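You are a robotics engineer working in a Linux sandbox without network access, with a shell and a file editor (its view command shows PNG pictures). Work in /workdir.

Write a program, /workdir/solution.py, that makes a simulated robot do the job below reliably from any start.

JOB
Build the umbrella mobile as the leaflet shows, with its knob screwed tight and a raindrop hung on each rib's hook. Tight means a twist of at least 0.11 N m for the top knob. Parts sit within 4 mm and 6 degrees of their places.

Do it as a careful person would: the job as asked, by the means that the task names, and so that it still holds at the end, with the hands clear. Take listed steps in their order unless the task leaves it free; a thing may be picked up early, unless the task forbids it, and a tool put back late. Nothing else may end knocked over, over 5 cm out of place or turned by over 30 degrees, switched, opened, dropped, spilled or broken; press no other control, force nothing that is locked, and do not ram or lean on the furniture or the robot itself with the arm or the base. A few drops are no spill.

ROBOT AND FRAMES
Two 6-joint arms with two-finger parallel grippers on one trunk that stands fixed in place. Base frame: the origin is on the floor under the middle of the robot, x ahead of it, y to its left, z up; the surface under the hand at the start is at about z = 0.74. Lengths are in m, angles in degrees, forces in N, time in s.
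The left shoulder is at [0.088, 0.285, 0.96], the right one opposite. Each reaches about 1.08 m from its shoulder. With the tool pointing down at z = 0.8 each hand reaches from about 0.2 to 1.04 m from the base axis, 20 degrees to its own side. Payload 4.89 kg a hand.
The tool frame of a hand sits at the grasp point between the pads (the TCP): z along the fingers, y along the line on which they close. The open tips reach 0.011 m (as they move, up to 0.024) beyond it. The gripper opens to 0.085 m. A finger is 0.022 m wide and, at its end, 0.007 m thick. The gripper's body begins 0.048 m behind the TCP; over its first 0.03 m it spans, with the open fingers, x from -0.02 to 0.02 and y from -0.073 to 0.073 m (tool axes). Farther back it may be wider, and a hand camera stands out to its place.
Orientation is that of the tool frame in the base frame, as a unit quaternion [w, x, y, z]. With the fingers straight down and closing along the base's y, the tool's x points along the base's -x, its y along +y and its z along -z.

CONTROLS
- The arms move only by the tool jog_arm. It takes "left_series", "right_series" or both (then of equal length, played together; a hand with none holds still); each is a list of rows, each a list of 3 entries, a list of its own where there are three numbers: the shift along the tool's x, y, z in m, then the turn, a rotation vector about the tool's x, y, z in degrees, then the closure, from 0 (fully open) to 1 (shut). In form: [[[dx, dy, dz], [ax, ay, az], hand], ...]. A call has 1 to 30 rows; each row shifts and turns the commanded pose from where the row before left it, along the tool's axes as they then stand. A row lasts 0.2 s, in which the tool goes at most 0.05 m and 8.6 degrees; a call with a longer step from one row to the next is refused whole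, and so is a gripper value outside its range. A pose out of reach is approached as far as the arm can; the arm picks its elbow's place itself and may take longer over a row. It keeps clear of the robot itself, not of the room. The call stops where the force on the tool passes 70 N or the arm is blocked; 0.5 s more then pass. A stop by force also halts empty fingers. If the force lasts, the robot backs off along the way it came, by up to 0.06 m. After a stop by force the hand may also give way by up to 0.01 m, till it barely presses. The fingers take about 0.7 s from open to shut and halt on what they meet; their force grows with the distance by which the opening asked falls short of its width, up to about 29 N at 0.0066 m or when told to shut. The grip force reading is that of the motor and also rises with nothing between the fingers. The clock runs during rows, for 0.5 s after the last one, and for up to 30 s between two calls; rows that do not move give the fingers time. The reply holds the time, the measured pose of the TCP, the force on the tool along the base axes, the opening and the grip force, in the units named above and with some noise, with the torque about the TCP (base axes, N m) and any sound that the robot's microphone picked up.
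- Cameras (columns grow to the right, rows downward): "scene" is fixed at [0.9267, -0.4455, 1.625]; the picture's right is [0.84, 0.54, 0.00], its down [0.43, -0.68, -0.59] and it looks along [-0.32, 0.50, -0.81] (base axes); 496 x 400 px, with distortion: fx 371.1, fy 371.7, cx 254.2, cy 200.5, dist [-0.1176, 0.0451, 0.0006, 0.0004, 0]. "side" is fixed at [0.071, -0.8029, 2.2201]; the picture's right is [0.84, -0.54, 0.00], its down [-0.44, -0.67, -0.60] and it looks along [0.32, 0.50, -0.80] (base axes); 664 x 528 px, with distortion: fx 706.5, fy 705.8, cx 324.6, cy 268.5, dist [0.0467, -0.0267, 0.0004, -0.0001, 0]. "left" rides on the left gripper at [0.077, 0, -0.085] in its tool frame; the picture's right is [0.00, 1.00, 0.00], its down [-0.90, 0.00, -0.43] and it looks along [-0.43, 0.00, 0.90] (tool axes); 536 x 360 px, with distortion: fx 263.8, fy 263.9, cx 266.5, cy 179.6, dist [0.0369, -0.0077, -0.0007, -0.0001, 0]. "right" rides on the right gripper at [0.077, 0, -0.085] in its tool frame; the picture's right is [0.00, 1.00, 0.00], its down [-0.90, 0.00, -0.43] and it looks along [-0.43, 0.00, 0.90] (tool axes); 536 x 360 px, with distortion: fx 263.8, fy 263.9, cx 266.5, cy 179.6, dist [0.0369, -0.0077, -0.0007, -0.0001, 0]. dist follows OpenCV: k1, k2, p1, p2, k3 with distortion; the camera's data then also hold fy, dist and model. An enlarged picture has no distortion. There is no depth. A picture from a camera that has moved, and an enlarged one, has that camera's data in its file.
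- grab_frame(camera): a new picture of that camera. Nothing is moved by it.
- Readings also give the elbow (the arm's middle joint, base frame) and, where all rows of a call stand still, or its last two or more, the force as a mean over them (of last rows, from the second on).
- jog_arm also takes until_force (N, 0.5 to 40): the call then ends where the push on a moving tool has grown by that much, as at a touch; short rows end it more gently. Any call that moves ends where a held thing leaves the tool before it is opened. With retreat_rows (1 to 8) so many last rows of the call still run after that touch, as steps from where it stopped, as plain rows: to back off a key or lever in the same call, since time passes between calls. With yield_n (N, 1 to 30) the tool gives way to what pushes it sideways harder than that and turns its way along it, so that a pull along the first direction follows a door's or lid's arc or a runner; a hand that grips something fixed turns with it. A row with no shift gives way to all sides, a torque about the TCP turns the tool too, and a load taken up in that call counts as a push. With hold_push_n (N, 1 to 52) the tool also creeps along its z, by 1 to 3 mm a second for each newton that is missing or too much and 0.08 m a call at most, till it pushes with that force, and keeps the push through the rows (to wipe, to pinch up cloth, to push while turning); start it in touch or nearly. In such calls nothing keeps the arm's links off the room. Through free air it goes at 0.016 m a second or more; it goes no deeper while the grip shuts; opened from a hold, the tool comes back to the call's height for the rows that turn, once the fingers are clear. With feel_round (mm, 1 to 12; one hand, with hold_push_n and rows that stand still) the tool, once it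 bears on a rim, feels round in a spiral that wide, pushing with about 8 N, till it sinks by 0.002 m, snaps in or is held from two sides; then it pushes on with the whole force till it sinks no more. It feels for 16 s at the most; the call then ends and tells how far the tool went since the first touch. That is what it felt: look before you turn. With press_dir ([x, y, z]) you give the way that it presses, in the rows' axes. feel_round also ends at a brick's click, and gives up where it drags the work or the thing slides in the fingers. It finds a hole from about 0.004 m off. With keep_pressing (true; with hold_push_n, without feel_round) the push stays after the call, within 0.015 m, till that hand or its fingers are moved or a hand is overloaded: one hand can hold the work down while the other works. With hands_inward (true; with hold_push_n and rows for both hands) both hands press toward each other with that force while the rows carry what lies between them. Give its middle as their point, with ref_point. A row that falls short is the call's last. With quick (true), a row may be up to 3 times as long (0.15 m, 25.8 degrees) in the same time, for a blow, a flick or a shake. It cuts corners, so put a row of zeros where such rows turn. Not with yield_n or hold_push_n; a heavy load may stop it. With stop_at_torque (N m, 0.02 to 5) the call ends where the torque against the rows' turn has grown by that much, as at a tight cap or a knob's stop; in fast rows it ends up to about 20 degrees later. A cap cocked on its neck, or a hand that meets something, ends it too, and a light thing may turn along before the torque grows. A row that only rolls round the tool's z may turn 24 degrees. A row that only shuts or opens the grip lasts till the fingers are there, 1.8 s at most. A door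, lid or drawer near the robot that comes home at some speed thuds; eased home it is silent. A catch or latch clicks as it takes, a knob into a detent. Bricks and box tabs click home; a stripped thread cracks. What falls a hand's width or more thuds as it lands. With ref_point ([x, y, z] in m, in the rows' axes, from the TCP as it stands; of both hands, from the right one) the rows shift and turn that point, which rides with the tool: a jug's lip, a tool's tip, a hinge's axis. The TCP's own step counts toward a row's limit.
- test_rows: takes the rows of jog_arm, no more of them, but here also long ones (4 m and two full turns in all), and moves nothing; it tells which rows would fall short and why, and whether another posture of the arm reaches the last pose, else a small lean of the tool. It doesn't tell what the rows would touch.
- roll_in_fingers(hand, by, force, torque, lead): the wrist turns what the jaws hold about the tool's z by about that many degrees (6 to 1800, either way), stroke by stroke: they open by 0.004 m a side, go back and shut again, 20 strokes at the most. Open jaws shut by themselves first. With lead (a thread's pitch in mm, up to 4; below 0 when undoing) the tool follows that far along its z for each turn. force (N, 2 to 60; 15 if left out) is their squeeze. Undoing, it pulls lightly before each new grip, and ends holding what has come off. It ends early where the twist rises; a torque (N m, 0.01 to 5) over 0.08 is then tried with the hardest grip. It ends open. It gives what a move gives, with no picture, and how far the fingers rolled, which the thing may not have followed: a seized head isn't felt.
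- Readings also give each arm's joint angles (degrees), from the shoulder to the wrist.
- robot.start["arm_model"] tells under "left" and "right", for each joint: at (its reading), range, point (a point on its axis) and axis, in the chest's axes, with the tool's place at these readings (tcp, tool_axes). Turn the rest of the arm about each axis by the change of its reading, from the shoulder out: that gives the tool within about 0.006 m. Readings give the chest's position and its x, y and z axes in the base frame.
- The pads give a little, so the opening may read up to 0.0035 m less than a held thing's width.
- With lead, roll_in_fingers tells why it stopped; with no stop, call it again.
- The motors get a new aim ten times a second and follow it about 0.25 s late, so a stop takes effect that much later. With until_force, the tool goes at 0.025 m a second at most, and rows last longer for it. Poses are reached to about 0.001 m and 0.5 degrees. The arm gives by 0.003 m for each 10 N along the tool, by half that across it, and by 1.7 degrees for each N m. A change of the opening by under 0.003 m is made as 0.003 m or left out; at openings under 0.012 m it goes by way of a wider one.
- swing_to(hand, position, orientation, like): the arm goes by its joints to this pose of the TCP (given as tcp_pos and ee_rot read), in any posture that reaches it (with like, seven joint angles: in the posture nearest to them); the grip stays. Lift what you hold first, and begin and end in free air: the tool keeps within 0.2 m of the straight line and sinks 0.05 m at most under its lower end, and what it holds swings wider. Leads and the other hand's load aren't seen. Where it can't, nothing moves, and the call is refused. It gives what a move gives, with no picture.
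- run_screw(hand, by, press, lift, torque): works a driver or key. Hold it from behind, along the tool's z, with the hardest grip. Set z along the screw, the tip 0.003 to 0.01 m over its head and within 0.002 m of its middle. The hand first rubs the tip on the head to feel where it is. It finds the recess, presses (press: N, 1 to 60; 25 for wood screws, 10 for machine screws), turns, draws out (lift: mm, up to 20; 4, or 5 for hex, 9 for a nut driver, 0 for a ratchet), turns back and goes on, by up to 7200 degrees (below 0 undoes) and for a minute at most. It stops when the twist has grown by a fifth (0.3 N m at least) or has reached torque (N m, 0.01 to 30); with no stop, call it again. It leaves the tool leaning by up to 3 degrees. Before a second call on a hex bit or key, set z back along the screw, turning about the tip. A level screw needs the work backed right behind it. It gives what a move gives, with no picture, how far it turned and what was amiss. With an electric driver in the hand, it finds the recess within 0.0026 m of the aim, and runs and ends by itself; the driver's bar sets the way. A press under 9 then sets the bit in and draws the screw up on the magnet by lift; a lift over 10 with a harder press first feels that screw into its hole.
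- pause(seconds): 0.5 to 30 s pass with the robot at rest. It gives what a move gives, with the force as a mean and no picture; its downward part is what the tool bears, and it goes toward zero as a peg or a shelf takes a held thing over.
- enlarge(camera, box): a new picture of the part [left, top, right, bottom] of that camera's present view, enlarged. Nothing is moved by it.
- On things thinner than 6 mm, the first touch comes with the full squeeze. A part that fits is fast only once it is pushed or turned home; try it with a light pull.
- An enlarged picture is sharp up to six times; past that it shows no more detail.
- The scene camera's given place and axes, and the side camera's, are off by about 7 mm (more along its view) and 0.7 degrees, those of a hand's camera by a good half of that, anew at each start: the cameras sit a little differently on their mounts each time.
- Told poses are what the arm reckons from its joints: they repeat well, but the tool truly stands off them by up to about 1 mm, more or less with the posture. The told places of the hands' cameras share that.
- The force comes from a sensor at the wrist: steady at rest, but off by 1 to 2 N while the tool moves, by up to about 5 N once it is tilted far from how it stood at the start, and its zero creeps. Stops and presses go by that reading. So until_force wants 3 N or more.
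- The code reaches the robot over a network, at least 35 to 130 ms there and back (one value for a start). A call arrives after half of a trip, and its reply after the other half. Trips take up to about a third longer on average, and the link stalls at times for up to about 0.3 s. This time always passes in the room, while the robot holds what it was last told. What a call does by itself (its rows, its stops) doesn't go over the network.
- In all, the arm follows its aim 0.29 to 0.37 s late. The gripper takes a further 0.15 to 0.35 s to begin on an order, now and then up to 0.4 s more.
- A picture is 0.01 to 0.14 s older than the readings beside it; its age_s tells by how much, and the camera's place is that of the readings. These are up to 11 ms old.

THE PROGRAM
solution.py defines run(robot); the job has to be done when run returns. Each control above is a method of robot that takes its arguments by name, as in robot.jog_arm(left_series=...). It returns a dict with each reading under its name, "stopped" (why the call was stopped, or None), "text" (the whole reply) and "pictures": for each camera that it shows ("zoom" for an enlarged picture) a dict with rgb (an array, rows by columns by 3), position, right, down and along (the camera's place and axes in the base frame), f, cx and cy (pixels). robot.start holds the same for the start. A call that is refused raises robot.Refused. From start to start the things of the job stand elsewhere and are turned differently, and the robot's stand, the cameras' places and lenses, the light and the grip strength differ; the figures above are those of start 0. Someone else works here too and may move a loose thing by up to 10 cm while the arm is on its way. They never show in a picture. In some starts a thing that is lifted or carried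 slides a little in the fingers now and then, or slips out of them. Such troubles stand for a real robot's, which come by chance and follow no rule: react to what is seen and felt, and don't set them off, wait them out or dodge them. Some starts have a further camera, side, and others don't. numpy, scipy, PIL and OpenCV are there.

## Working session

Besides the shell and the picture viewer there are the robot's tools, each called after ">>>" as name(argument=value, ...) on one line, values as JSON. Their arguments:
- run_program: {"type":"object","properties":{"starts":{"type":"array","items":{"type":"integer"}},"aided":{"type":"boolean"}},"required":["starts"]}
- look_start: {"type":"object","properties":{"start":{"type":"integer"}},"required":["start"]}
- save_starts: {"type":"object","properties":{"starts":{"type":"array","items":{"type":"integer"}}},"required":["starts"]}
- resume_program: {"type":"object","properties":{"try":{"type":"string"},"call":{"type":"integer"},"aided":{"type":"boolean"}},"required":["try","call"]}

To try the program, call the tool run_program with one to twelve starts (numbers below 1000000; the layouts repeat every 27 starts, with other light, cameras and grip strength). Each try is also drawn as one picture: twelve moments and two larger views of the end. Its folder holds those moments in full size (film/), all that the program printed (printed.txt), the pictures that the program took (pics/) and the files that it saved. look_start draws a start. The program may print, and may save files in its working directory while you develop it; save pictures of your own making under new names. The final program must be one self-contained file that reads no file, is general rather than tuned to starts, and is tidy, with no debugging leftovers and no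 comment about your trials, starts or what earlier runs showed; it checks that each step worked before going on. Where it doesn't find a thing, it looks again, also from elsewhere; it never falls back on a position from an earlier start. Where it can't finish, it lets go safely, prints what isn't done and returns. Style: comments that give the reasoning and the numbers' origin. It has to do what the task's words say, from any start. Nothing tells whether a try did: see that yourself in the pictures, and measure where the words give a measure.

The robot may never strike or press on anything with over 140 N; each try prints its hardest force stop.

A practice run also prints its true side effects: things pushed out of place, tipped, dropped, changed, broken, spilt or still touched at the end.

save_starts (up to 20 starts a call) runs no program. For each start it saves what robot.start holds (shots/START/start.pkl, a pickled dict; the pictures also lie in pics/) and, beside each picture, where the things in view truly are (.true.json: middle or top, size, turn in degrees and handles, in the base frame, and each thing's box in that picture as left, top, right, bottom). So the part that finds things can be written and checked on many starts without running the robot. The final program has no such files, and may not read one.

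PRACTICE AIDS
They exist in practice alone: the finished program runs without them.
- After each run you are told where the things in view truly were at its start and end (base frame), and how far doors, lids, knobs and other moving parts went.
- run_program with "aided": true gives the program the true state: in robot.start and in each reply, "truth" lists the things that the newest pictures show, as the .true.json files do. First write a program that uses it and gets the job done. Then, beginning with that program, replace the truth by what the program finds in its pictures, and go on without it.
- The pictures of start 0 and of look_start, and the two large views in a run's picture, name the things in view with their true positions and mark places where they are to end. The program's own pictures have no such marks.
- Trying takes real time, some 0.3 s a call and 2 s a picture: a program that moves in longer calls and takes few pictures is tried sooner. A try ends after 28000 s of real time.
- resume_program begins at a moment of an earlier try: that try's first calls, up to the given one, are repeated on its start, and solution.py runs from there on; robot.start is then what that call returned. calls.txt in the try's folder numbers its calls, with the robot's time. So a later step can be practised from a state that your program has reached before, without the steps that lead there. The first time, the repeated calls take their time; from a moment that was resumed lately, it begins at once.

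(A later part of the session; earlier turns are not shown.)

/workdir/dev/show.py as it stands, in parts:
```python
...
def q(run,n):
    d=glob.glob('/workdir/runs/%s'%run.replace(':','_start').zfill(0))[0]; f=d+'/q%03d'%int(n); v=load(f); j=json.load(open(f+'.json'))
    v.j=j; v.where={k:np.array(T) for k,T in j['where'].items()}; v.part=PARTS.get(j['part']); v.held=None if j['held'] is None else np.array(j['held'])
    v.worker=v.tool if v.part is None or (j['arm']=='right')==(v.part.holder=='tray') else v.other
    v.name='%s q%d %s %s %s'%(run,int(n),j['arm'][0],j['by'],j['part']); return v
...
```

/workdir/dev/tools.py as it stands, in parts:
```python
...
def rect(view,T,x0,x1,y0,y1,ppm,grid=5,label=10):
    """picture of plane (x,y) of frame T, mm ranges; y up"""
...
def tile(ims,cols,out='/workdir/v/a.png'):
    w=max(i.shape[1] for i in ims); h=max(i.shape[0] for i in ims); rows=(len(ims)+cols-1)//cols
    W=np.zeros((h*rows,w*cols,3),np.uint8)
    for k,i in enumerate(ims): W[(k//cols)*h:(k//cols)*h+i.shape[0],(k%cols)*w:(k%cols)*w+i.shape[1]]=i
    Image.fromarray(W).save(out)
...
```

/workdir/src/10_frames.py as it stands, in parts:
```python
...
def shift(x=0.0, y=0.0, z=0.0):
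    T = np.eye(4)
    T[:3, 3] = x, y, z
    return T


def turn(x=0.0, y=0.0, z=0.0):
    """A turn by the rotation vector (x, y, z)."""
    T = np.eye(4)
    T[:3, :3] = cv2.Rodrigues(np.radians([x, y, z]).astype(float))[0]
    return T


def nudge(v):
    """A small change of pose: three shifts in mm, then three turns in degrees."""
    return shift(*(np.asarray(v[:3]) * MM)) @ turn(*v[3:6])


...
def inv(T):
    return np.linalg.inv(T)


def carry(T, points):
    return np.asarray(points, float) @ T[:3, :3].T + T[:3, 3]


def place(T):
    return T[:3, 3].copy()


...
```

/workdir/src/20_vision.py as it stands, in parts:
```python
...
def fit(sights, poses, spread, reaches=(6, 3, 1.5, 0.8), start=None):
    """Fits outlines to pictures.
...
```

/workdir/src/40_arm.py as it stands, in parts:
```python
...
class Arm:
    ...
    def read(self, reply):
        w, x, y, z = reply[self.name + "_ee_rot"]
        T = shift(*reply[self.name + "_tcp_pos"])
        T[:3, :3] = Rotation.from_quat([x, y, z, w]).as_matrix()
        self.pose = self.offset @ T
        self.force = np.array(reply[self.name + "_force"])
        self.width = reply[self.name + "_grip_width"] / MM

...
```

```bash
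cd /workdir; cat src/50_job.py; cat dev/hooks.py
```

```text
# ---------------------------------------------------------------------------
# The job.
# ---------------------------------------------------------------------------

@dataclass
class Part:
    name: str
    kind: str
    model: object
    holder: str          # "tray" or "rack"
    store: np.ndarray    # its pose in the holder
    site: np.ndarray     # its pose in the base, once built in
    grip: np.ndarray     # the tool's pose on it
    width: float         # between the pads, mm
    depth: float         # how far it goes in, mm
    period: int          # a turn after which it looks the same
    held: np.ndarray = None


MAST_FOOT, HUB_TOP = -9.5, 140
TRAVEL = 0.31


def kit():
    parts = []
    for i, slot in enumerate(DUCK_SLOTS):
        parts.append(Part(f"duck {i + 1}", "duck", DUCK, "tray", at(68.5, -82 + 46 * i), at(*slot),
                          at(z=32) @ DOWN, 4, 11.5, 360))
    for i, slot in enumerate(SPLASH_SLOTS):
        parts.append(Part(f"splash {i + 1}", "splash", SPLASH, "tray", at(68.5, 9.5 + 46 * i), at(*slot),
                          at(z=32) @ DOWN, 4, 11.5, 180))
    across = turn(z=90) @ DOWN
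    parts.append(Part("mast", "mast", MAST, "tray", at(-66, 79, -12.5), at(z=MAST_FOOT), at(z=158) @ across, 10, 23.5, 60))
    parts.append(Part("hub", "hub", HUB, "tray", at(-52, -68, 24), at(z=HUB_TOP), at(z=10) @ across, 56, 78, 60))
    for i in range(6):
        parts.append(Part(f"rib {i + 1}", "rib", RIB, "rack", at(-25.2, -90 + 36 * i, 35) @ turn(y=3.4),
                          at(z=HUB_TOP) @ turn(z=60 * i), at(27, 0, 35) @ DOWN, 4, 16, 360))
    parts.append(Part("cap", "cap", CAP, "tray", at(-43.4, 17.4), at(z=HUB_TOP + 32.5), at(z=23.5) @ DOWN, 43, 22, 15))
    parts.append(Part("knob", "knob", KNOB, "tray", at(0.7, 79.7), at(z=HUB_TOP + 47), at(z=27.5) @ DOWN, 25, 8, 15))
    for i in range(6):
        parts.append(Part(f"drop {i + 1}", "drop", DROP, "rack", at(-78.2, -90 + 36 * i, 0.3),
                          at(z=HUB_TOP) @ turn(z=60 * i) @ at(103.5, 0, -59) @ turn(z=90), at(z=71) @ DOWN, 4, 0, 180))
    return parts


class Job:
    def __init__(self, robot):
        self.robot = robot
        self.left, self.right = Arm(robot, "left"), Arm(robot, "right")
        self.table = TABLE
        self.where = {}
        self.todo, self.done = kit(), []

    @property
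    def high(self):
        return self.table + TRAVEL

    def hands(self, part):
        """The hand on the holder's side works; the other one watches."""
        return (self.right, self.left) if part.holder == "tray" else (self.left, self.right)

    # -- Finding things -----------------------------------------------------

    def find(self, arm, name):
        patches, outline, height = {"base": (BASE_PATCHES, BASE_TOP, BASE_HEIGHT),
                                    "tray": (TRAY_PATCHES, TRAY, TRAY_HEIGHT),
                                    "rack": (RACK_PATCHES, RACK, RACK_HEIGHT)}[name]
        y = 0.04 * arm.side if name == "base" else 0.2 * arm.side
        for x in (0.7, 0.5, 0.9):
            spot = np.array([x, y, self.table])
            arm.travel(sighting(spot, 0.52, 0, 70), self.high)
            view = arm.look()
            T, score = search(view, patches, self.table + height * MM, spot, 0.45, 0.004, range(0, 360, 5))
            T, share = refit([view], [outline], T, (9, 9, 9, 0, 0, 4), (12, 6, 3, 2))
            log("find", name, x, score, share, P(T))  # DEV
            if share.min() > 0.5:
                self.where[name] = at_height(T, self.table + height * MM)
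                return
        raise Trouble(f"the {name} is not to be seen")

    def calibrate(self, arm):
        """Finds how the camera sits on the hand, from views of the base. Returns the base's pose."""
        base = self.where["base"]
        p, middle = place(base), arm.heading(base @ DOWN)
        views = []

        def view_from(*goals):
            arm.move(*goals)
            views.append(arm.look(carry(base, BASE_TOP.points), 20))

        for aside in (-0.03, 0.13):
            view_from(upright(p + [-0.03, aside * arm.side, 0.3], middle) @ DOWN)
        low = [arm.eased(upright(p + [0, 0, 0.13], middle) @ DOWN) @ turn(z=a) for a in (0, 100, -100)]
        view_from(at_height(low[0], self.high), low[0])
        view_from(low[1])
        view_from(low[2])
        # The shut fingertips, 24.5 mm beyond the TCP, find the height of the base's top.
        arm.closure = 1.0
        spot = upright(p + [-0.04, 0.02 * arm.side, 0.0245], middle) @ DOWN
        arm.move(raised(spot, 50), raised(spot, 15))
        if not arm.feel(raised(spot, -12), 4, 2):
            raise Trouble("the base is not where it was seen")
        base = at_height(base, carry(arm.pose, [0, 0, 0.0245])[2])
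        arm.closure = 0.0
        view_from(at_height(arm.aim, self.high), sighting(p, 0.44, -80 * arm.side, 40))

        # The three low views differ by a roll of the wrist alone and agree exactly. The others
        # are taken in other postures, and each may be off by a fraction of a millimetre.
        def poses(x):
            slack = [x[10:13], x[13:16], *np.zeros((3, 3)), x[16:19]]
            scale = np.diag([1 + x[19] / 100] * 3 + [1])
            return [inv(view.told @ nudge(x[:6])) @ at(*s) @ base @ nudge([*x[6:9], 0, 0, x[9]]) @ scale
                    for view, s in zip(views, slack)]

        x, shares = fit([(view, BASE_TOP) for view in views], poses,
                        [5, 5, 8, 0.6, 0.6, 0.6, 10, 10, 0.2, 3] + [0.3] * 9 + [0.3], (12, 8, 4, 2, 1, 1))
        arm.mount = nudge(x[:6])
        log("calibrate", arm.name, base[2, 3] * 1000 - 762, x, shares)  # DEV
        return base @ nudge([*x[6:9], 0, 0, x[9]])

    def room_for_base(self, p):
        """The gap (mm) that the base, standing at p, leaves to the tray and the rack."""
        rim = carry(shift(*p - place(self.where["base"])) @ self.where["base"], BASE_TOP.points)
        return min(np.linalg.norm(np.maximum(np.abs(carry(inv(self.where[name]), rim)[:, :2]) - board.points.max(0)[:2], 0),
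                                  axis=1).min() for name, board in (("tray", TRAY), ("rack", RACK))) / MM

    def draw_base_near(self):
        """Sets the base nearer if the hands could not reach all round the finished mobile."""
        def within_reach(p):
            return all(arm.reaches(upright(p + [*0.135 * unit(p[:2] - arm.shoulder[:2]), 0.17], 0) @ DOWN)
                       for arm in (self.left, self.right))

        now = place(self.where["base"])
        if within_reach(now):
            return
        spots = [now + [x, y, 0] for x in np.arange(-0.3, 0, 0.01) for y in np.arange(-0.1, 0.1, 0.01)]
        spots = [p for p in spots if within_reach(p + [0.01, 0, 0])
                 and all(self.room_for_base(q) > 6 for q in np.linspace(now, p, 6)[1:])]
        if not spots:
            raise Trouble("there is no room for the base within reach")
        goal = min(spots, key=lambda p: np.linalg.norm(p - now) / MM + 3 * max(0, 35 - self.room_for_base(p)))
        arm = self.left
        # The collar has twelve flats, 33 mm across; the fingertips stay 2 mm over the base's top.
        grip = min((self.where["base"] @ at(z=25.5) @ turn(z=a) @ DOWN for a in range(15, 360, 30)),
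                   key=lambda T: abs(arm.roll(T)))
        arm.closure = 1 - 60 / 85
        arm.travel(raised(grip, 70), self.high)
        self.follow(arm, "base")
        grip = shift(*place(self.where["base"]) - now) @ grip
        way = goal - place(self.where["base"])
        arm.move(raised(grip, 25))
        arm.feel(grip, 6, 5)
        arm.set_fingers(0)
        log("collar", arm.width, way)  # DEV
        arm.move(raised(grip, 4), shift(*way) @ raised(grip, 4), stride=12)
        log("base weight", arm.force)  # DEV
        arm.feel(shift(*way) @ raised(grip, -1), 6, 1.5)
        arm.set_fingers(60)
        self.where["base"] = shift(*way) @ self.where["base"]
        arm.move(raised(arm.aim, 90))
        self.follow(arm, "base")
        arm.move(at_height(arm.aim, self.high))

    def survey(self):
        self.find(self.left, "rack")
        self.find(self.right, "tray")
        self.find(self.left, "base")
        self.draw_base_near()
        base = self.where["base"] = self.calibrate(self.left)
        self.watch(self.left, place(base) + [0, 0, 0.06])
        self.right.offset = shift(*(place(base) - place(self.calibrate(self.right))))
        self.right.aim, self.right.pose = self.right.offset @ self.right.aim, self.right.offset @ self.right.pose
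        self.table = base[2, 3] - BASE_HEIGHT * MM
        for name, height in (("tray", TRAY_HEIGHT), ("rack", RACK_HEIGHT)):
            self.where[name] = at_height(self.where[name], self.table + height * MM)
        log("base", P(base), "offset", P(self.right.offset))  # DEV

    def watch(self, arm, point):
        goal = sighting(point, 0.39, -80 * arm.side, 33)
        if np.linalg.norm(place(goal) - place(arm.aim)) > 0.01:
            near = np.linalg.norm((place(goal) - place(arm.aim))[:2]) < 0.08
            arm.move(goal) if near else arm.travel(goal, self.high)

    def follow(self, arm, name):
        outline = {"base": BASE_TOP, "tray": TRAY, "rack": RACK}[name]
        T = self.where[name]
        new, share = refit([arm.look(carry(T, outline.points))], [outline], T, (5, 5, 0.5, 0, 0, 3), (8, 4, 2, 1))
        log("follow", name, as_nudge(inv(T) @ new), share)  # DEV
        self.where[name] = at_height(new, T[2, 3])

    # -- Handling -------------------------------------------------------------

    def awkwardness(self, arm, T, at_base):
        """Grows as the wrist nears its stop and as hand or camera near the mast or the ribs."""
        kinds = {part.kind for part in self.done}
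        posts = []
        if "mast" not in kinds and self.todo[0].kind != "mast":
            posts.append((self.where["tray"] @ at(-66, 79), 8))
        if "mast" in kinds and not at_base:
            posts.append((self.where["base"], 122 if "rib" in kinds else 32))
        cost = (abs(arm.roll(T)) / 165) ** 2 + 100 * (abs(arm.roll(T)) > 165) + 50 * (not arm.reaches(raised(T, 30)))
        for post, radius in posts:
            for x, y, r in ((0, 50, 25), (0, -50, 25), (77, 0, 32)):
                gap = np.linalg.norm((place(T @ at(x, y)) - place(post))[:2]) / MM - r - radius
                cost += max(0, (40 - gap) / 15) ** 2
        return cost

    def best_site(self, arm, part, held):
        sites = [part.site @ turn(z=a) for a in range(0, 360, part.period)]
        costs = [self.awkwardness(arm, self.where["base"] @ site @ inv(held), True) for site in sites]
        return sites[np.argmin(costs)], min(costs)

    def pick(self, part):
        arm, _ = self.hands(part)
        grips = [turn(z=a) @ part.grip for a in range(0, 360, min(part.period, 180))]
        if part.width == 4:
            grips = [part.grip, part.grip @ turn(z=180)]
        if part.kind == "mast":
            grips = [turn(z=a) @ part.grip @ at(z=19) @ turn(y=p) @ at(z=-19) for p in (0, 12, -12, 22, -22) for a in range(0, 360, 60)]
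        store = self.where[part.holder] @ part.store
        grip = min(grips, key=lambda g: self.awkwardness(arm, store @ g, False) + self.best_site(arm, part, inv(g))[1]
                   + 3 * (part.kind == "rib" and g[0, 0] > 0) + 200 * (1 + g[2, 2]))
        arm.closure = float(1 - min(part.width + 17, 85) / 85)
        arm.travel(raised(store @ grip, 70), self.high)
        self.follow(arm, part.holder)
        store = self.where[part.holder] @ part.store
        arm.trim(raised(store @ grip, 40))
        if arm.feel(shift(*place(arm.aim) - place(arm.pose)) @ store @ grip, 6, 5):
            raise Trouble(f"the fingers met something over the {part.name}")
        arm.set_fingers(0)
        log("gripped", part.name, arm.width, arm.force, as_nudge(inv(store @ grip) @ arm.pose))  # DEV
        if abs(arm.width - part.width) > 2.5:
            raise Trouble(f"the {part.name} is not between the fingers")
        error = as_nudge(inv(store @ grip) @ arm.pose)
        part.held = inv(grip @ nudge(error * [1, 0, 1, 0, 1, 0]))
        arm.move(raised(arm.aim, 35), stride=10)

    def inspect(self, part, tool):
        """Shows the part to the other hand's camera, to see how it really sits in the fingers."""
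        arm, other = self.hands(part)
        middle = carry(tool @ part.held, part.model.points.mean(0))
        self.watch(other, np.r_[place(self.where["base"])[:2], middle[2]])
        facing = wrap(yaw_of(tool) - (bearing(middle - place(other.pose @ CAMERA)) + 90), 180)
        pivot = shift(*place(self.where["base"])) if part.kind == "rib" else shift(*place(tool))
        for a in (np.clip(facing, -30, 30) - facing + k for k in (0, 180, -180)):
            show = pivot @ turn(z=a) @ inv(pivot) @ tool
            if abs(arm.roll(tool) + a) < 165:
                break
        arm.travel(show, self.high)
        points = carry(arm.pose @ part.held, part.model.points)
        views = [] if part.kind == "hub" else [other.look(points, 15)]
        if part.width > 4:
            views.append(arm.look(points, 10))
        spread = (4, 0.3 * (part.width > 4), 4, 0.5 * (part.width > 4), 4 * (part.kind != 'knob'), 0)
        x, shares = fit([(v, part.model) for v in views],
                        lambda x: [inv(v.pose) @ arm.pose @ nudge(x) @ part.held for v in views],
                        np.maximum(spread, 0.01), (6, 3, 1.5, 0.8))
        log("inspect", part.name, x, shares)  # DEV
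        part.held = nudge(x) @ part.held

    def sight_top(self, arm, tool, model, height):
        """Where the mast's axis is at this height: it leans by a degree or so within its socket's play."""
        nominal = self.where["base"] @ at(z=height)
        over = place(nominal) - place(tool @ CAMERA)
        arm.move(at_height(shift(*over) @ tool, self.high))
        view = arm.look(carry(nominal, model.points), 12)
        T, share = refit([view], [model], nominal, (3, 3, 0.3, 0, 0, 2), (6, 4, 2, 1, 0.6))
        x = as_nudge(inv(nominal) @ T)
        log("top", x, share)  # DEV
        return x[:2] / height, x[5]

    def look_round(self, part):  # DEV
        arm, other = self.hands(part)  # DEV
        T = self.where["base"] @ part.site  # DEV
        other.look(carry(T, part.model.points), 30)  # DEV
        arm.look(carry(T, part.model.points), 30)  # DEV

    def insert(self, part):
        arm, other = self.hands(part)
        site, _ = self.best_site(arm, part, part.held)
        goal = self.where["base"] @ site @ inv(part.held)
        if part.kind in ("rib", "cap", "knob"):
            self.inspect(part, at_height(goal, self.high))
            lean, yaw = self.sight_top(arm, goal, *((CAP, HUB_TOP + 32.5) if part.kind == "knob" else (HUB, HUB_TOP)))
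            site = at(*lean * (HUB_TOP + (0 if part.kind == "rib" else 54))) @ turn(z=yaw) @ site
            arm.move(at_height(self.where["base"] @ site @ inv(part.held), self.high))
        else:
            lift = {"mast": 60}.get(part.kind, part.depth + 25)
            self.inspect(part, raised(goal, lift))
            arm.move(raised(self.where["base"] @ site @ inv(part.held), lift))
            self.follow(arm, "base")
        goal = self.where["base"] @ site @ inv(part.held)
        arm.trim(raised(goal, part.depth + 4), place(part.held))
        for force in (6, 12):
            arm.feel(shift(z=goal[2, 3] - 0.006 - arm.aim[2, 3]) @ arm.aim, force)
            log("felt", part.name, force, as_nudge(inv(goal) @ arm.pose), arm.force)  # DEV
            if arm.pose[2, 3] - goal[2, 3] < 1.5 * MM or part.kind == "knob":
                break
        if part.kind == "knob":
            for _ in range(4):
                reply = self.robot.roll_in_fingers(hand=arm.name, by=1800, force=20, torque=0.16, lead=1.25)
                arm.read(reply)
                arm.aim = arm.pose
                log(reply["text"][-150:], arm.pose[2, 3] * 1000 - goal[2, 3] * 1000)  # DEV
                self.follow(other, "base")
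                if reply["stopped"]:
                    break
        elif arm.pose[2, 3] - goal[2, 3] > 3 * MM:
            raise Trouble(f"the {part.name} is not home")
        arm.set_fingers(part.width + 10)
        arm.move(raised(arm.aim, 70), stride=20)
        self.look_round(part)  # DEV

    def hang(self, part):
        arm, other = self.hands(part)
        site, _ = self.best_site(arm, part, part.held)
        rib = self.where["base"] @ part.site @ turn(z=-90) @ at(-103.5, 0, 59)
        out = rib[:3, 0]
        goal = self.where["base"] @ site @ inv(part.held)
        self.inspect(part, raised(goal, 75))
        arm.move(shift(*out * 0.022) @ raised(goal, 75), shift(*out * 0.022) @ raised(goal, 7))
        views = [a.look(carry(rib, RIB.points)) for a in (arm, other)]
        new, shares = refit(views, [RIB], rib, (2, 2, 2, 0.5, 2, 3))
        log("rib", as_nudge(inv(rib) @ new), shares)  # DEV
        goal = shift(*(place(new @ at(103.5, 0, -21)) - place(rib @ at(103.5, 0, -21)))) @ self.where["base"] @ site @ inv(part.held)
        arm.trim(shift(*out * 0.022) @ raised(goal, 7))
        touched = arm.feel(raised(goal, 7), 3)
        log("slid on", touched, arm.force)  # DEV
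        arm.move(raised(goal, 0.8), stride=3)
        arm.set_fingers(10)
        arm.move(raised(arm.aim, 50), stride=10)
        self.look_round(part)  # DEV

    def build(self):
        if not self.where:
            self.survey()
            first = -bearing(carry(inv(self.where["base"]), self.left.shoulder * [1, 0.68, 1]))
            for part in self.todo:
                if part.kind in ("rib", "drop"):
                    part.site = turn(z=-60 * round(first / 60)) @ part.site
        while self.todo:
            checkpoint(self)  # DEV
            part = self.todo[0]
            arm, other = self.hands(part)
            if self.done and self.done[-1].holder != part.holder:
                self.watch(other, place(self.where["base"]) + [0, 0, 0.22])
            try:
                self.pick(part)
                self.hang(part) if part.kind == "drop" else self.insert(part)
            except Trouble as t:
                log("TROUBLE", part.name, t, P(arm.pose), arm.width)
                self.robot.grab_frame(camera="scene")
                arm.look(); other.look()
                arm.set_fingers(part.width + 10)
                arm.move(at_height(arm.aim, self.high + 0.03))
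                arm.look()
                if part.kind in ("mast", "hub", "cap"):
                    raise
            self.done.append(self.todo.pop(0))


def run(robot):
    job = Job(robot)
    restore(job)  # DEV
    try:
        job.build()
    except Trouble as trouble:
        print("Not done:", ", ".join(part.name for part in job.todo), "-", trouble)


# ---- dev hooks ----
import json, pickle, traceback
from PIL import Image
np.set_printoptions(precision=2, suppress=True, linewidth=200)
_S = dict(n=0, calls=0, t=0.0, job=None)
def P(T): return '[%.4f %.4f %.4f yaw %.2f]' % (*place(T), yaw_of(T))
def log(*a):
    s = ' '.join('%.3g' % x if isinstance(x, float) else str(x).replace('\n', '') for x in a)
    with open('log.txt', 'a') as f: f.write('c%d p%d t%.0f %s\n' % (_S['calls'], _S['n'], _S['t'], s))
class _Robot:
    def __init__(s, r):
        s._r = r; s.start = r.start; s.Refused = r.Refused
        if RESUME:
            s.start = dict(pictures={k: dict(f=1, cx=1, cy=1, rgb=np.zeros((2, 2, 3))) for k in ('left', 'right')})
            for k in ('left', 'right'): s.start.update({k + '_ee_rot': [0, 0, 1, 0], k + '_tcp_pos': [0, 0, 0], k + '_force': [0, 0, 0], k + '_grip_width': 0})
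    def __getattr__(s, name):
        f = getattr(s._r, name)
        def call(**k):
            r = f(**k); _S['calls'] += 1; _S['t'] = r.get('time', _S['t']); _S['last'] = r
            with open('replies.txt', 'a') as o: o.write('c%d %s %s\n%s\n' % (_S['calls'], name, {a: b for a, b in k.items() if 'series' not in a}, r['text']))
            if r.get('stopped') and 'until_force' not in k: log('STOPPED', name, r['stopped'])
            if r.get('sound'): log('SOUND', r['sound'])
            return r
        return call
_look = Arm.look
def look(self, *a, **k):
    v = _look(self, *a, **k); pic = _S['last']['pictures']['zoom']; _S['n'] += 1; j = _S['job']
    name = 'q%03d' % _S['n']
    Image.fromarray(np.asarray(pic['rgb']).astype(np.uint8)).save(name + '.png')
    d = {k: np.asarray(x).tolist() for k, x in pic.items() if k != 'rgb'}
    d.update(pose=v.pose.tolist(), tool=self.pose.tolist(), other=(j.left if self is j.right else j.right).pose.tolist(), arm=self.name,
             where={k: T.tolist() for k, T in j.where.items()}, part=j.todo[0].name if j.todo else '',
             held=None if not j.todo or j.todo[0].held is None else j.todo[0].held.tolist(), by=traceback.extract_stack()[-2].name)
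    json.dump(d, open(name + '.json', 'w'))
    return v
Arm.look = look
def _plain(o): return {k: v for k, v in vars(o).items() if k not in ('robot', 'left', 'right', 'todo', 'done', 'model')}
def checkpoint(job):
    d = dict(job=_plain(job), left=_plain(job.left), right=_plain(job.right), S={k: _S[k] for k in ('n', 'calls', 't')},
             todo=[(p.name, p.site, p.held) for p in job.todo], done=[(p.name, p.site, p.held) for p in job.done])
    pickle.dump(d, open('state_%d.pkl' % _S['calls'], 'wb')); log('== checkpoint', job.todo[0].name if job.todo else 'end')
    if job.todo and job.todo[0].name == STOP_AT: raise SystemExit
def restore(job):
    _S['job'] = job
    if RESUME:
        d = pickle.loads(RESUME); by = {p.name: p for p in job.todo}
        vars(job).update(d['job']); vars(job.left).update(d['left']); vars(job.right).update(d['right']); _S.update(d['S'])
        for key in ('todo', 'done'):
            for n, site, held in d[key]: by[n].site, by[n].held = site, held
            setattr(job, key, [by[n] for n, _, _ in d[key]])
_run = run
def run(robot):
    try: _run(_Robot(robot))
    except SystemExit: pass
    except Exception: log('CRASH', traceback.format_exc()); traceback.print_exc()
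```

```bash
cd /workdir; cat dev/show.py dev/tools.py dev/stat.py dev/rep.py dev/x2.py; ls runs runs/013_start4 | head -80; nproc; free -g
```

```text
exec(open('/workdir/dev/tools.py').read())
PARTS={p.name:p for p in kit()}
def q(run,n):
    d=glob.glob('/workdir/runs/%s'%run.replace(':','_start').zfill(0))[0]; f=d+'/q%03d'%int(n); v=load(f); j=json.load(open(f+'.json'))
    v.j=j; v.where={k:np.array(T) for k,T in j['where'].items()}; v.part=PARTS.get(j['part']); v.held=None if j['held'] is None else np.array(j['held'])
    v.worker=v.tool if v.part is None or (j['arm']=='right')==(v.part.holder=='tray') else v.other
    v.name='%s q%d %s %s %s'%(run,int(n),j['arm'][0],j['by'],j['part']); return v
if __name__=='__main__' and len(sys.argv)>3:
    cols,ov=int(sys.argv[1]),sys.argv[2]; ims=[]; run=None
    for a in sys.argv[3:]:
        if ':' in a: run=a; continue
        for n in (range(int(a.split('-')[0]),int(a.split('-')[1])+1) if '-' in a else [a]):
            v=q(run,n); it=[]
            if 'w' in ov: it+=[(v.where[k],m) for k,m in (('base',BASE_TOP),('tray',TRAY),('rack',RACK)) if k in v.where]
            if 'h' in ov and v.held is not None: it+=[(v.worker@v.held,v.part.model)]
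            ims.append(overlay(v,it,float(os.environ.get('S',1))))
    tile(ims,cols)
import json,glob,os,sys
from PIL import Image
for _f in sorted(glob.glob('/workdir/src/[0-5]*.py')): exec(open(_f).read())
np.set_printoptions(precision=3,suppress=True,linewidth=170)
def load(path,mount=np.eye(4)):
    d=json.load(open(path+'.json')); d['rgb']=np.array(Image.open(path+'.png').convert('RGB'))
    if 'dist' in d:
        K=np.array([[d['f'],0,d['cx']],[0,d['fy'],d['cy']],[0,0,1]]); K2=K.copy(); K2[1,1]=d['f']
        d['rgb']=cv2.undistort(d['rgb'],K,np.array(d['dist'],float),None,K2)
    v=View(d,np.eye(4),mount)
    if 'pose' in d: v.pose=np.array(d['pose']); v.tool=np.array(d['tool']); v.other=np.array(d['other'])
    v.raw=d['rgb']; v.name=os.path.basename(path); return v
def rect(view,T,x0,x1,y0,y1,ppm,grid=5,label=10):
    """picture of plane (x,y) of frame T, mm ranges; y up"""
    xs=x0+(np.arange(int((x1-x0)*ppm))+.5)/ppm; ys=y1-(np.arange(int((y1-y0)*ppm))+.5)/ppm
    X,Y=np.meshgrid(xs,ys); P=carry(T,np.stack([X,Y,0*X],-1)*MM)
    im=cv2.remap(view.raw,view.project(P).astype(np.float32),None,cv2.INTER_CUBIC)
    if grid:
        for gx in np.arange(np.ceil(x0/grid)*grid,x1,grid):
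            for gy in np.arange(np.ceil(y0/grid)*grid,y1,grid):
                cv2.circle(im,(int((gx-x0)*ppm),int((y1-gy)*ppm)),1,(255,255,255) if (gx%label or gy%label) else (0,255,255),-1)
            if gx%label==0: cv2.putText(im,'%d'%gx,(int((gx-x0)*ppm)-8,12),0,0.4,(255,0,255),1)
        for gy in np.arange(np.ceil(y0/label)*label,y1,label): cv2.putText(im,'%d'%gy,(0,int((y1-gy)*ppm)+4),0,0.4,(255,0,255),1)
    return im
def tile(ims,cols,out='/workdir/v/a.png'):
    w=max(i.shape[1] for i in ims); h=max(i.shape[0] for i in ims); rows=(len(ims)+cols-1)//cols
    W=np.zeros((h*rows,w*cols,3),np.uint8)
    for k,i in enumerate(ims): W[(k//cols)*h:(k//cols)*h+i.shape[0],(k%cols)*w:(k%cols)*w+i.shape[1]]=i
    Image.fromarray(W).save(out)
def overlay(view,items,s=1.0,rot=True):
    im=cv2.resize(view.raw,None,fx=s,fy=s,interpolation=cv2.INTER_CUBIC)
    for T,m in items:
        Tc=inv(view.pose)@T; o=m.seen_from(place(inv(Tc)))
        for u in view.pixels(carry(Tc,o.points)):
            u=(u+.5)*s-.5
            if abs(u).max()<1e4: cv2.circle(im,(int(u[0]*16),int(u[1]*16)),12,(255,0,255),-1,cv2.LINE_AA,4)
    im=im[::-1,::-1].copy() if rot else im
    cv2.putText(im,view.name,(3,12),0,0.45,(255,255,0),1)
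    return im
import re,glob,sys,numpy as np,collections
np.set_printoptions(precision=2,suppress=True,linewidth=200)
D=collections.defaultdict(list)
for f in sorted(glob.glob('runs/%s_start*/log.txt'%sys.argv[1])):
    part=''
    for l in open(f):
        w=l.split()
        if len(w)<5: continue
        if w[3]=='==': part=w[5]; continue
        if '[' not in l or w[3] in('TROUBLE','STOPPED','find'): continue
        nums=[float(x) for x in re.findall(r'-?\d+\.?\d*(?:e-?\d+)?',l[l.index('['):])]
        D[(w[3]+(' '+w[4] if w[3] in('follow','calibrate') else ''),part if w[3]!='follow' or w[4]=='base' else '',len(nums))].append(nums)
for k,v in sorted(D.items()):
    if len(sys.argv)>2 and k[0].split()[0] not in sys.argv[2:]: continue
    v=np.array(v); print(k[0],k[1],len(v)); 
    for nm,a in (('med',np.median(v,0)),('min',v.min(0)),('max',v.max(0))): print('   ',nm,a)
import sys,re,glob
run,arm=sys.argv[1],sys.argv[2]; a,b=map(int,sys.argv[3].split('-'))
t=open('/workdir/runs/%s/replies.txt'%run.replace(':','_start')).read()
for blk in re.split(r'(?m)^(?=c\d+ )',t):
    m=re.match(r'c(\d+) ',blk)
    if not m or not a<=int(m.group(1))<=b or ' enlarge ' in blk.splitlines()[0]: continue
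    out=[]
    for l in blk.splitlines():
        if re.match(r'(left|right)_(elbow|joint|finger_f)|chest|(left|right) joints allow',l): continue
        if re.match(r'(left|right)_',l):
            if l.startswith(arm): out.append(l.split(': ')[1].replace(' ',''))
        else: out.append(l[:260].replace('the force on the tool changed by as much as was asked; the commanded pose now lies on the row\'s line, as far along as the tool got','TOUCH').replace('time: ','t'))
    print(' '.join(out))
def _build(self):
    L,R=self.left,self.right; p=np.array([0.52,-0.05,1.08])
    for name,spot in (('mast',(0.45,-0.12)),('hub',(0.76,0.0)),('cap',(0.42,0.1)),('knob',(0.42,0.0))):
        part=[x for x in self.todo if x.name==name][0]
        L.travel(sighting(p,0.25,-90,15),1.1)
        self.pick(part); self.todo.remove(part); self.todo.insert(0,part)
        R.travel(upright(p,90)@DOWN,1.08)
        for tilt in (15,70):
            R.move(shift(*p)@turn(x=tilt)@turn(z=90)@DOWN)
            L.look(carry(R.pose@part.held,part.model.points if name!='mast' else lathe((8,0),(8,204))*MM),15)
            if name=='mast': break
        R.move(upright(p,90)@DOWN); L.move(upright([0.45,0.4,1.1],0)@DOWN)
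        R.move(upright([*spot,1.07],30)@DOWN); R.set_fingers(85); self.robot.pause(seconds=3)
        R.move(sighting(np.array([*spot,0.74]),0.45,20,65)); R.look()
Job.build=_build
runs:
002_start0
003_start0
004_start0
005_start0
006_start0
007_start0
007_start1
007_start2
008_start0
008_start1
008_start7
009_start0
009_start8
010_start0
010_start6
010_start8
011_start8
012_start8
013_start0
013_start1
013_start10
013_start11
013_start12
013_start13
013_start2
013_start3
013_start4
013_start5
013_start7
013_start9
014_start4
015_start4

runs/013_start4:
calls.txt
film
film.png
log.txt
pics
printed.txt
q001.json
q001.png
q002.json
q002.png
q003.json
q003.png
q004.json
q004.png
q005.json
q005.png
q006.json
q006.png
q007.json
q007.png
q008.json
q008.png
q009.json
q009.png
q010.json
q010.png
q011.json
q011.png
q012.json
q012.png
q013.json
q013.png
q014.json
q014.png
q015.json
q015.png
q016.json
q016.png
q017.json
q017.png
q018.json
q018.png
q019.json
q019.png
q020.json
2
               total        used        free      shared  buff/cache   available
Mem:               3           0           3           0           0           3
Swap:              0           0           0
```

View /workdir/start0/pics/000_scene.png

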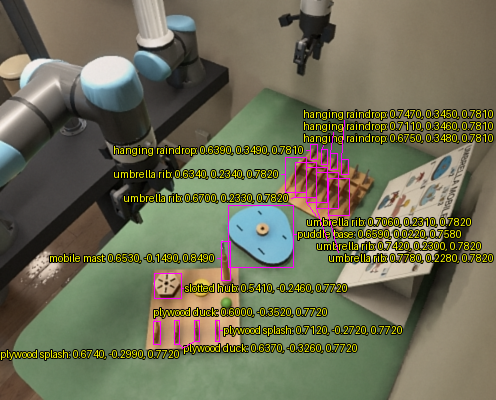

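```bash
cd /workdir; ls runs/013_start4/film runs/013_start4/pics | head -30; cut -c1-170 runs/013_start4/log.txt | head -120; python3 -c "
from PIL import Image
im=Image.open('runs/013_start4/film.png'); print(im.size)"
```

```text
runs/013_start4/film:
00_0s.png
01_27s.png
02_75s.png
03_102s.png
04_150s.png
05_189s.png
06_270s.png
07_333s.png
08_462s.png
09_660s.png
10_856s.png
11_915s.png

runs/013_start4/pics:
000_left.json
000_left.png
000_right.json
000_right.png
000_scene.json
000_scene.png
000_side.json
000_side.png
002_zoom.json
002_zoom.png
005_zoom.json
005_zoom.png
007_zoom.json
007_zoom.png
010_zoom.json
c2 p1 t3 find rack 0.7 0.35600024 [[0.85]] [0.6551 0.2873 0.7425 yaw -91.89]
c4 p2 t6 find tray 0.7 0.7527213 [[0.97]] [0.6123 -0.2935 0.7583 yaw -56.49]
c6 p3 t10 find base 0.7 0.91700226 [[0.9]] [0.6006 -0.0140 0.7569 yaw 111.66]
c20 p9 t38 calibrate left -0.9 [ 1.8   2.43 -3.54 -0.1   0.09  0.35  2.81 -3.18  0.06 -0.24  0.15  0.15  0.08 -0.01 -0.08  0.08  0.16 -0.24  0.29 -0.05] [0.73 0.78 0.79 0
c35 p15 t68 calibrate right 4.9e-05 [ 0.95  0.48  1.16 -0.42 -0.19 -0.17  0.84 -0.59  0.07  0.05  0.32  0.21  0.19  0.    0.05  0.08  0.25  0.29  0.14 -0.07] [0.73 0.8  0
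c35 p15 t68 base [0.6025 -0.0102 0.7612 yaw 111.43] offset [-0.0002 -0.0010 -0.0009 yaw 0.00]
c35 p15 t68 == checkpoint duck 1
c37 p16 t75 follow tray [ 2.74  3.16  0.46  0.    0.   -0.01] [[0.43]]
c41 p16 t82 gripped duck 1 4 [-1.6 -1.   0. ] [-0.33  0.24 -0.13 -0.05 -0.1  -0.04]
c45 p17 t94 inspect duck 1 [-0.4  -0.    0.44  0.   -0.34 -0.  ] [0.68]
c47 p18 t97 follow base [ 0.01  0.21 -0.01  0.    0.   -0.07] [[0.53]]
c49 p18 t100 felt duck 1 6 [ 0.73  0.13  0.35  0.16 -0.21 -0.15] [-0.2  0.6  0.4]
c53 p20 t104 == checkpoint duck 2
c56 p21 t112 follow tray [0.04 0.26 0.3  0.   0.   0.1 ] [[0.55]]
c60 p21 t119 gripped duck 2 4 [-1.2 -0.5 -0.6] [ 0.67  0.5  -0.23 -0.2   0.11 -0.35]
c64 p22 t131 inspect duck 2 [-0.1  -0.    7.48 -0.   -0.11 -0.  ] [0.7]
c66 p23 t133 follow base [ 0.04 -0.14 -0.2   0.    0.   -0.04] [[0.55]]
c69 p23 t138 felt duck 2 6 [ 1.09  0.24 -0.02  0.16 -0.19 -0.28] [-0.4 -0.3  0.6]
c73 p25 t142 == checkpoint splash 1
c76 p26 t150 follow tray [0.19 0.66 0.12 0.   0.   0.12] [[0.56]]
c80 p26 t157 gripped splash 1 4 [-1.6 -0.9  0.7] [-0.47  0.27 -0.23 -0.1   0.05 -0.23]
c84 p27 t168 inspect splash 1 [-0.25 -0.    0.7  -0.   -0.44 -0.  ] [0.41]
c86 p28 t171 follow base [-0.08 -0.12  0.03  0.    0.    0.06] [[0.45]]
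c88 p28 t174 felt splash 1 6 [ 0.65  0.38  0.21  0.13 -0.31 -0.38] [ 0.3 -0.6  1.1]
c92 p30 t178 == checkpoint splash 2
c94 p31 t184 follow tray [ 0.17 -0.11  0.2   0.    0.    0.09] [[0.64]]
c98 p31 t190 gripped splash 2 4 [-0.1 -0.5  1.1] [-0.73 -0.35  0.07  0.09 -0.31  0.27]
c102 p32 t200 inspect splash 2 [-0.2   0.    0.03 -0.    0.48 -0.  ] [0.43]
c104 p33 t203 follow base [-0.03 -0.14 -0.12  0.    0.    0.17] [[0.48]]
c107 p33 t208 felt splash 2 6 [-0.58 -0.69  0.03 -0.23  0.25  0.2 ] [-0.5  0.6  1.9]
c111 p35 t211 == checkpoint mast
c113 p36 t217 follow tray [-0.34 -0.16 -0.05  0.    0.    0.01] [[0.53]]
c117 p36 t224 gripped mast 10.1 [0.3 0.9 0.7] [ 0.18  0.21  0.07 -0.3  -0.21  0.1 ]
c122 p38 t230 inspect mast [-1.27  0.93  1.52  0.6   0.11  0.  ] [0.71 0.77]
c124 p39 t232 follow base [ 0.3   0.21 -0.14  0.    0.   -0.17] [[0.69]]
c126 p39 t237 felt mast 6 [-0.45 -0.12  2.4   0.01 -0.26 -0.18] [-0.2 -0.5  1.1]
c130 p41 t240 == checkpoint hub
c132 p42 t245 follow tray [ 0.23  0.09  0.04  0.    0.   -0.  ] [[0.76]]
c135 p42 t251 gripped hub 56 [ 0.1 -2.2  0.3] [ 0.04  0.48 -0.43 -0.11  0.03  0.17]
c139 p43 t259 inspect hub [-0.66  0.55  3.69 -0.38 -0.8   0.  ] [0.74]
c141 p44 t260 follow base [ 0.03 -0.08 -0.22  0.    0.    0.  ] [[0.64]]
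c144 p44 t270 felt hub 6 [ 0.44 -0.32 -0.39 -0.31  0.01 -0.04] [ 0.3 -0.1  1.9]
c148 p46 t273 == checkpoint rib 1
c151 p47 t282 follow rack [-3.89  2.47  0.42  0.    0.   -0.25] [[0.44]]
c155 p47 t288 gripped rib 1 4 [-0.3  0.6  0.3] [ 0.02  0.04  0.4  -0.01 -0.24 -0.27]
c159 p48 t296 inspect rib 1 [-0.71 -0.   -0.78  0.   -0.28  0.  ] [0.88]
c161 p49 t298 top [-0.53  0.33  0.56  0.    0.   -0.37] [[0.64]]
c165 p49 t305 felt rib 1 6 [-0.02 -0.11 -1.22 -0.23 -0.03 -0.04] [-0.6  0.   1.7]
c169 p51 t308 == checkpoint rib 2
c171 p52 t314 follow rack [-0.16  0.07  0.17  0.    0.    0.02] [[0.36]]
c175 p52 t321 gripped rib 2 4 [1.1 0.6 0.6] [-0.25 -0.7   1.08 -0.1   0.   -0.01]
c178 p53 t327 inspect rib 2 [-1.   -0.   -0.75  0.   -0.15 -0.  ] [0.87]
c180 p54 t329 top [ 0.19  1.5   0.18  0.    0.   -0.41] [[0.73]]
c184 p54 t336 felt rib 2 6 [ 0.05  0.9  -0.87  0.1  -0.11 -0.21] [-0.1  0.4  1.3]
c188 p56 t339 == checkpoint rib 3
c190 p57 t344 follow rack [-0.15 -0.38  0.09  0.    0.   -0.02] [[0.38]]
c194 p57 t351 gripped rib 3 4 [0.8 0.5 0.4] [-0.23 -0.29  0.28  0.14 -0.24 -0.11]
c197 p58 t357 inspect rib 3 [-0.15  0.   -0.59 -0.   -0.6   0.  ] [0.87]
c199 p59 t359 top [-1.13  2.43  0.2   0.    0.   -0.38] [[0.64]]
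c203 p59 t366 felt rib 3 6 [ 0.41 -0.19 -0.61  0.03 -0.11 -0.08] [0.  0.5 1.5]
c207 p61 t370 == checkpoint rib 4
c209 p62 t375 follow rack [0.35 0.27 0.17 0.   0.   0.  ] [[0.39]]
c212 p62 t380 gripped rib 4 4 [-0.2  0.6  0.7] [-0.25 -0.03  0.98  0.06  0.17  0.05]
c215 p63 t387 inspect rib 4 [ 0.54  0.   -0.69 -0.   -0.58 -0.  ] [0.87]
c217 p64 t388 top [-0.96  2.93  0.22  0.    0.   -0.14] [[0.47]]
c221 p64 t396 felt rib 4 6 [ 0.14 -0.13 -0.82  0.06  0.05 -0.26] [-0.2  0.3  1.1]
c225 p66 t399 == checkpoint rib 5
c227 p67 t404 follow rack [-0.38 -0.05  0.1   0.    0.   -0.01] [[0.42]]
c231 p67 t411 gripped rib 5 4 [1.  0.3 0.5] [ 0.42 -0.79  0.52 -0.01 -0.08 -0.12]
c234 p68 t418 inspect rib 5 [ 0.1   0.   -1.18 -0.   -0.28 -0.  ] [0.78]
c236 p69 t420 top [-1.83  2.68  0.2   0.    0.    0.01] [[0.51]]
c240 p69 t427 felt rib 5 6 [-0.82 -1.29 -1.34  0.05 -0.05  0.32] [-0.2  0.   2. ]
c244 p71 t431 == checkpoint rib 6
c246 p72 t437 follow rack [-0.25 -0.23 -0.23  0.    0.    0.03] [[0.47]]
c250 p72 t444 gripped rib 6 4 [-0.1  0.7  0.5] [-0.09 -0.43  0.19 -0.02  0.08 -0.02]
c253 p73 t450 inspect rib 6 [-0.3   0.   -0.88 -0.   -0.45 -0.  ] [0.91]
c255 p74 t455 top [-2.2   0.91  0.24  0.    0.    0.19] [[0.57]]
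c259 p74 t462 felt rib 6 6 [ 0.58 -0.03 -1.01  0.13  0.07 -0.34] [0.  0.1 1.5]
c263 p76 t466 == checkpoint cap
c267 p77 t479 follow tray [-0.2   0.44  0.21  0.    0.   -0.07] [[0.68]]
c271 p77 t486 gripped cap 42.5 [-0.5  1.1  0.6] [ 0.16  0.25  0.17  0.24 -0.22  0.08]
c276 p79 t493 inspect cap [ 1.95  0.51 -1.27 -0.55 -0.91  0.  ] [0.09 0.79]
c278 p80 t495 top [-0.28  0.33  0.23  0.    0.    0.18] [[0.56]]
c282 p80 t503 felt cap 6 [ 0.05 -0.53  1.42 -0.09 -0.02  0.14] [-0.1  0.9  0.6]
c286 p82 t506 == checkpoint knob
c288 p83 t511 follow tray [-0.1  -0.06  0.08  0.    0.   -0.06] [[0.49]]
c292 p83 t518 gripped knob 24.8 [ 0.2  0.3 -0.1] [ 0.23 -0.27  0.27  0.11  0.12  0.03]
c296 p85 t524 inspect knob [ 0.32  0.96 -0.24 -0.68 -0.    0.  ] [0.04 0.48]
c298 p86 t526 top [-0.46  0.74  0.09  0.    0.   -0.  ] [[0.54]]
c301 p86 t531 felt knob 6 [-0.58  0.24 -1.53 -0.35 -0.05  0.41] [-0.2  1.3  1.7]
c302 p86 t596 329, 1.3372]chest position: [-0.0, -0.0001, 0.9599]chest axes: [[1.0, 0.0, 0.0], [0.0, 1.0, 0.0], [0.0, 0.0, 1.0]]fingers rolled: 1050.0strokes: 7 -1.37
c303 p87 t596 follow base [-0.94  0.27  0.24  0.    0.    0.05] [[0.52]]
c304 p87 t660 3289, 1.3371]chest position: [-0.0, -0.0001, 0.9599]chest axes: [[1.0, 0.0, 0.0], [0.0, 1.0, 0.0], [0.0, 0.0, 1.0]]fingers rolled: 900.0strokes: 6 -3.77
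c305 p88 t660 follow base [-0.04  0.05  0.24  0.    0.   -0.02] [[0.54]]
c306 p88 t696 STOPPED roll_in_fingers the twist at the wrist rose to the torque asked for
c306 p88 t696 xes: [[1.0, 0.0, 0.0], [0.0, 1.0, 0.0], [0.0, 0.0, 1.0]]fingers rolled: 248.0strokes: 4stopped: the twist at the wrist rose to the torque asked for -3.67
c307 p89 t696 follow base [-0.04 -0.01  0.22  0.    0.   -0.01] [[0.54]]
c311 p91 t700 == checkpoint drop 1
c315 p92 t711 follow rack [ 0.99 -0.58  0.15  0.    0.    0.06] [[0.35]]
c319 p92 t718 gripped drop 1 4 [-0.2 -0.1  0.2] [ 0.06  0.1   0.26  0.08 -0.08 -0.12]
c324 p93 t730 inspect drop 1 [ 0.26  0.   -1.08  0.    0.11  0.  ] [0.76]
c327 p95 t733 rib [-0.24 -0.48  0.39 -0.19 -1.13 -3.93] [[0.81] [0.78]]
c330 p95 t738 slid on False [-0.7  0.  -0.1]
c335 p97 t744 == checkpoint drop 2
c338 p98 t753 follow rack [ 0.03  0.1   0.29  0.    0.   -0.03] [[0.38]]
c342 p98 t760 gripped drop 2 4 [-0.4 -0.1  0.3] [-0.47 -0.56  0.36 -0.   -0.16 -0.4 ]
c345 p99 t767 inspect drop 2 [-0.1   0.   -0.99 -0.   -0.08 -0.  ] [0.73]
c348 p101 t769 rib [-0.24  0.07  0.3  -0.18 -0.54 -3.97] [[0.75] [0.55]]
c351 p101 t774 slid on False [-0.4 -0.2 -0.5]
c356 p103 t780 == checkpoint drop 3
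c358 p104 t787 follow rack [-0.28  0.11  0.24  0.    0.    0.02] [[0.38]]
c362 p104 t793 gripped drop 3 4 [-0.4  0.   0.9] [-0.11 -0.41 -1.04  0.08  0.08 -0.3 ]
c365 p105 t800 inspect drop 3 [ 0.58  0.   -1.56 -0.    0.05  0.  ] [0.76]
c368 p107 t803 rib [-0.33 -0.35  0.61  0.02  0.82 -3.24] [[0.86] [0.15]]
c371 p107 t808 slid on False [-0.5 -0.2  0.2]
c376 p109 t813 == checkpoint drop 4
c378 p110 t819 follow rack [ 0.2   0.09  0.12  0.    0.   -0.04] [[0.38]]
c382 p110 t826 gripped drop 4 4 [-0.4 -0.1  0.6] [ 0.46 -0.52  0.86 -0.   -0.16 -0.5 ]
c385 p111 t834 inspect drop 4 [ 0.58 -0.   -0.66 -0.   -0.12 -0.  ] [0.71]
c388 p113 t837 rib [ 0.33  0.04  0.48  0.25  0.21 -3.11] [[0.78] [0.79]]
(1280, 1000)
```

View /workdir/runs/013_start4/film.png

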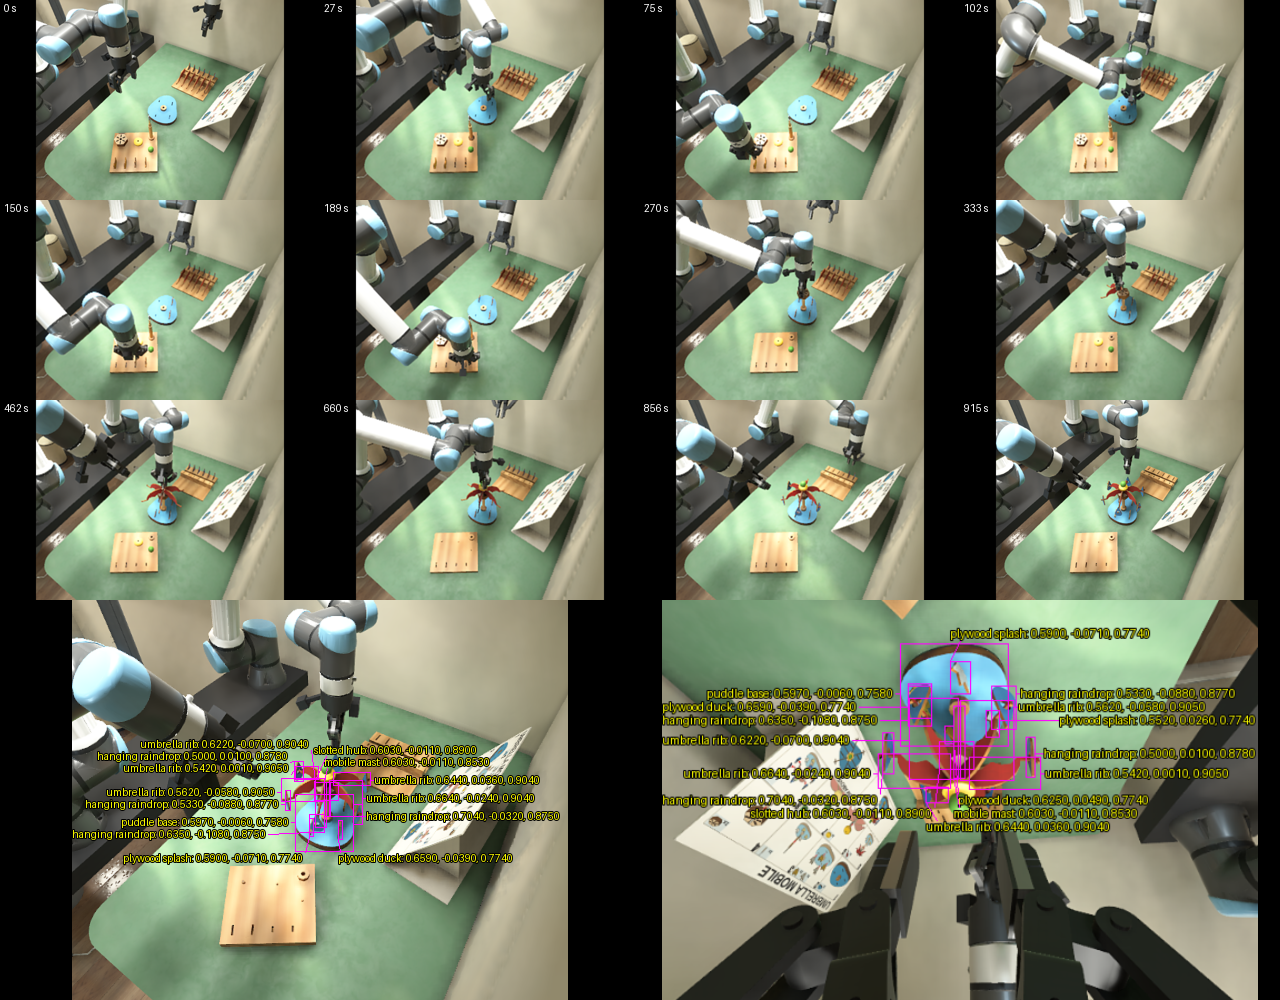

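```bash
cd /workdir; cat > /tmp/a.py <<'E'
import sys; sys.argv=['x']
exec(open('/workdir/dev/show.py').read())
ims=[]
for n,rg in ((17,(-32,32,-18,40)),(27,(-32,32,-18,40)),(48,(-2,62,-24,34)),(93,(-32,32,-4,54))):
    v=q('013:4',n); T=v.worker@v.held
    x,sh=fit([(v,v.part.model)],lambda x:[inv(v.pose)@v.worker@nudge(x)@v.held],[4,.01,4,.01,4,.01]); T=v.worker@nudge(x)@v.held
    s=np.sign(carry(inv(T),place(v.pose))[1])
    F=T@shift(y=0.002*s)@turn(x=90)
    im=rect(v,F,*rg,9)
    c=v.part.model.corners
    pts=np.c_[(c[:,0]-rg[0])*9,(rg[3]-c[:,1])*9].astype(np.int32)
    cv2.polylines(im,[pts],True,(255,0,255),1); ims.append(im)
tile(ims,2)
E
python3 /tmp/a.py
```

```text
(no output)
```

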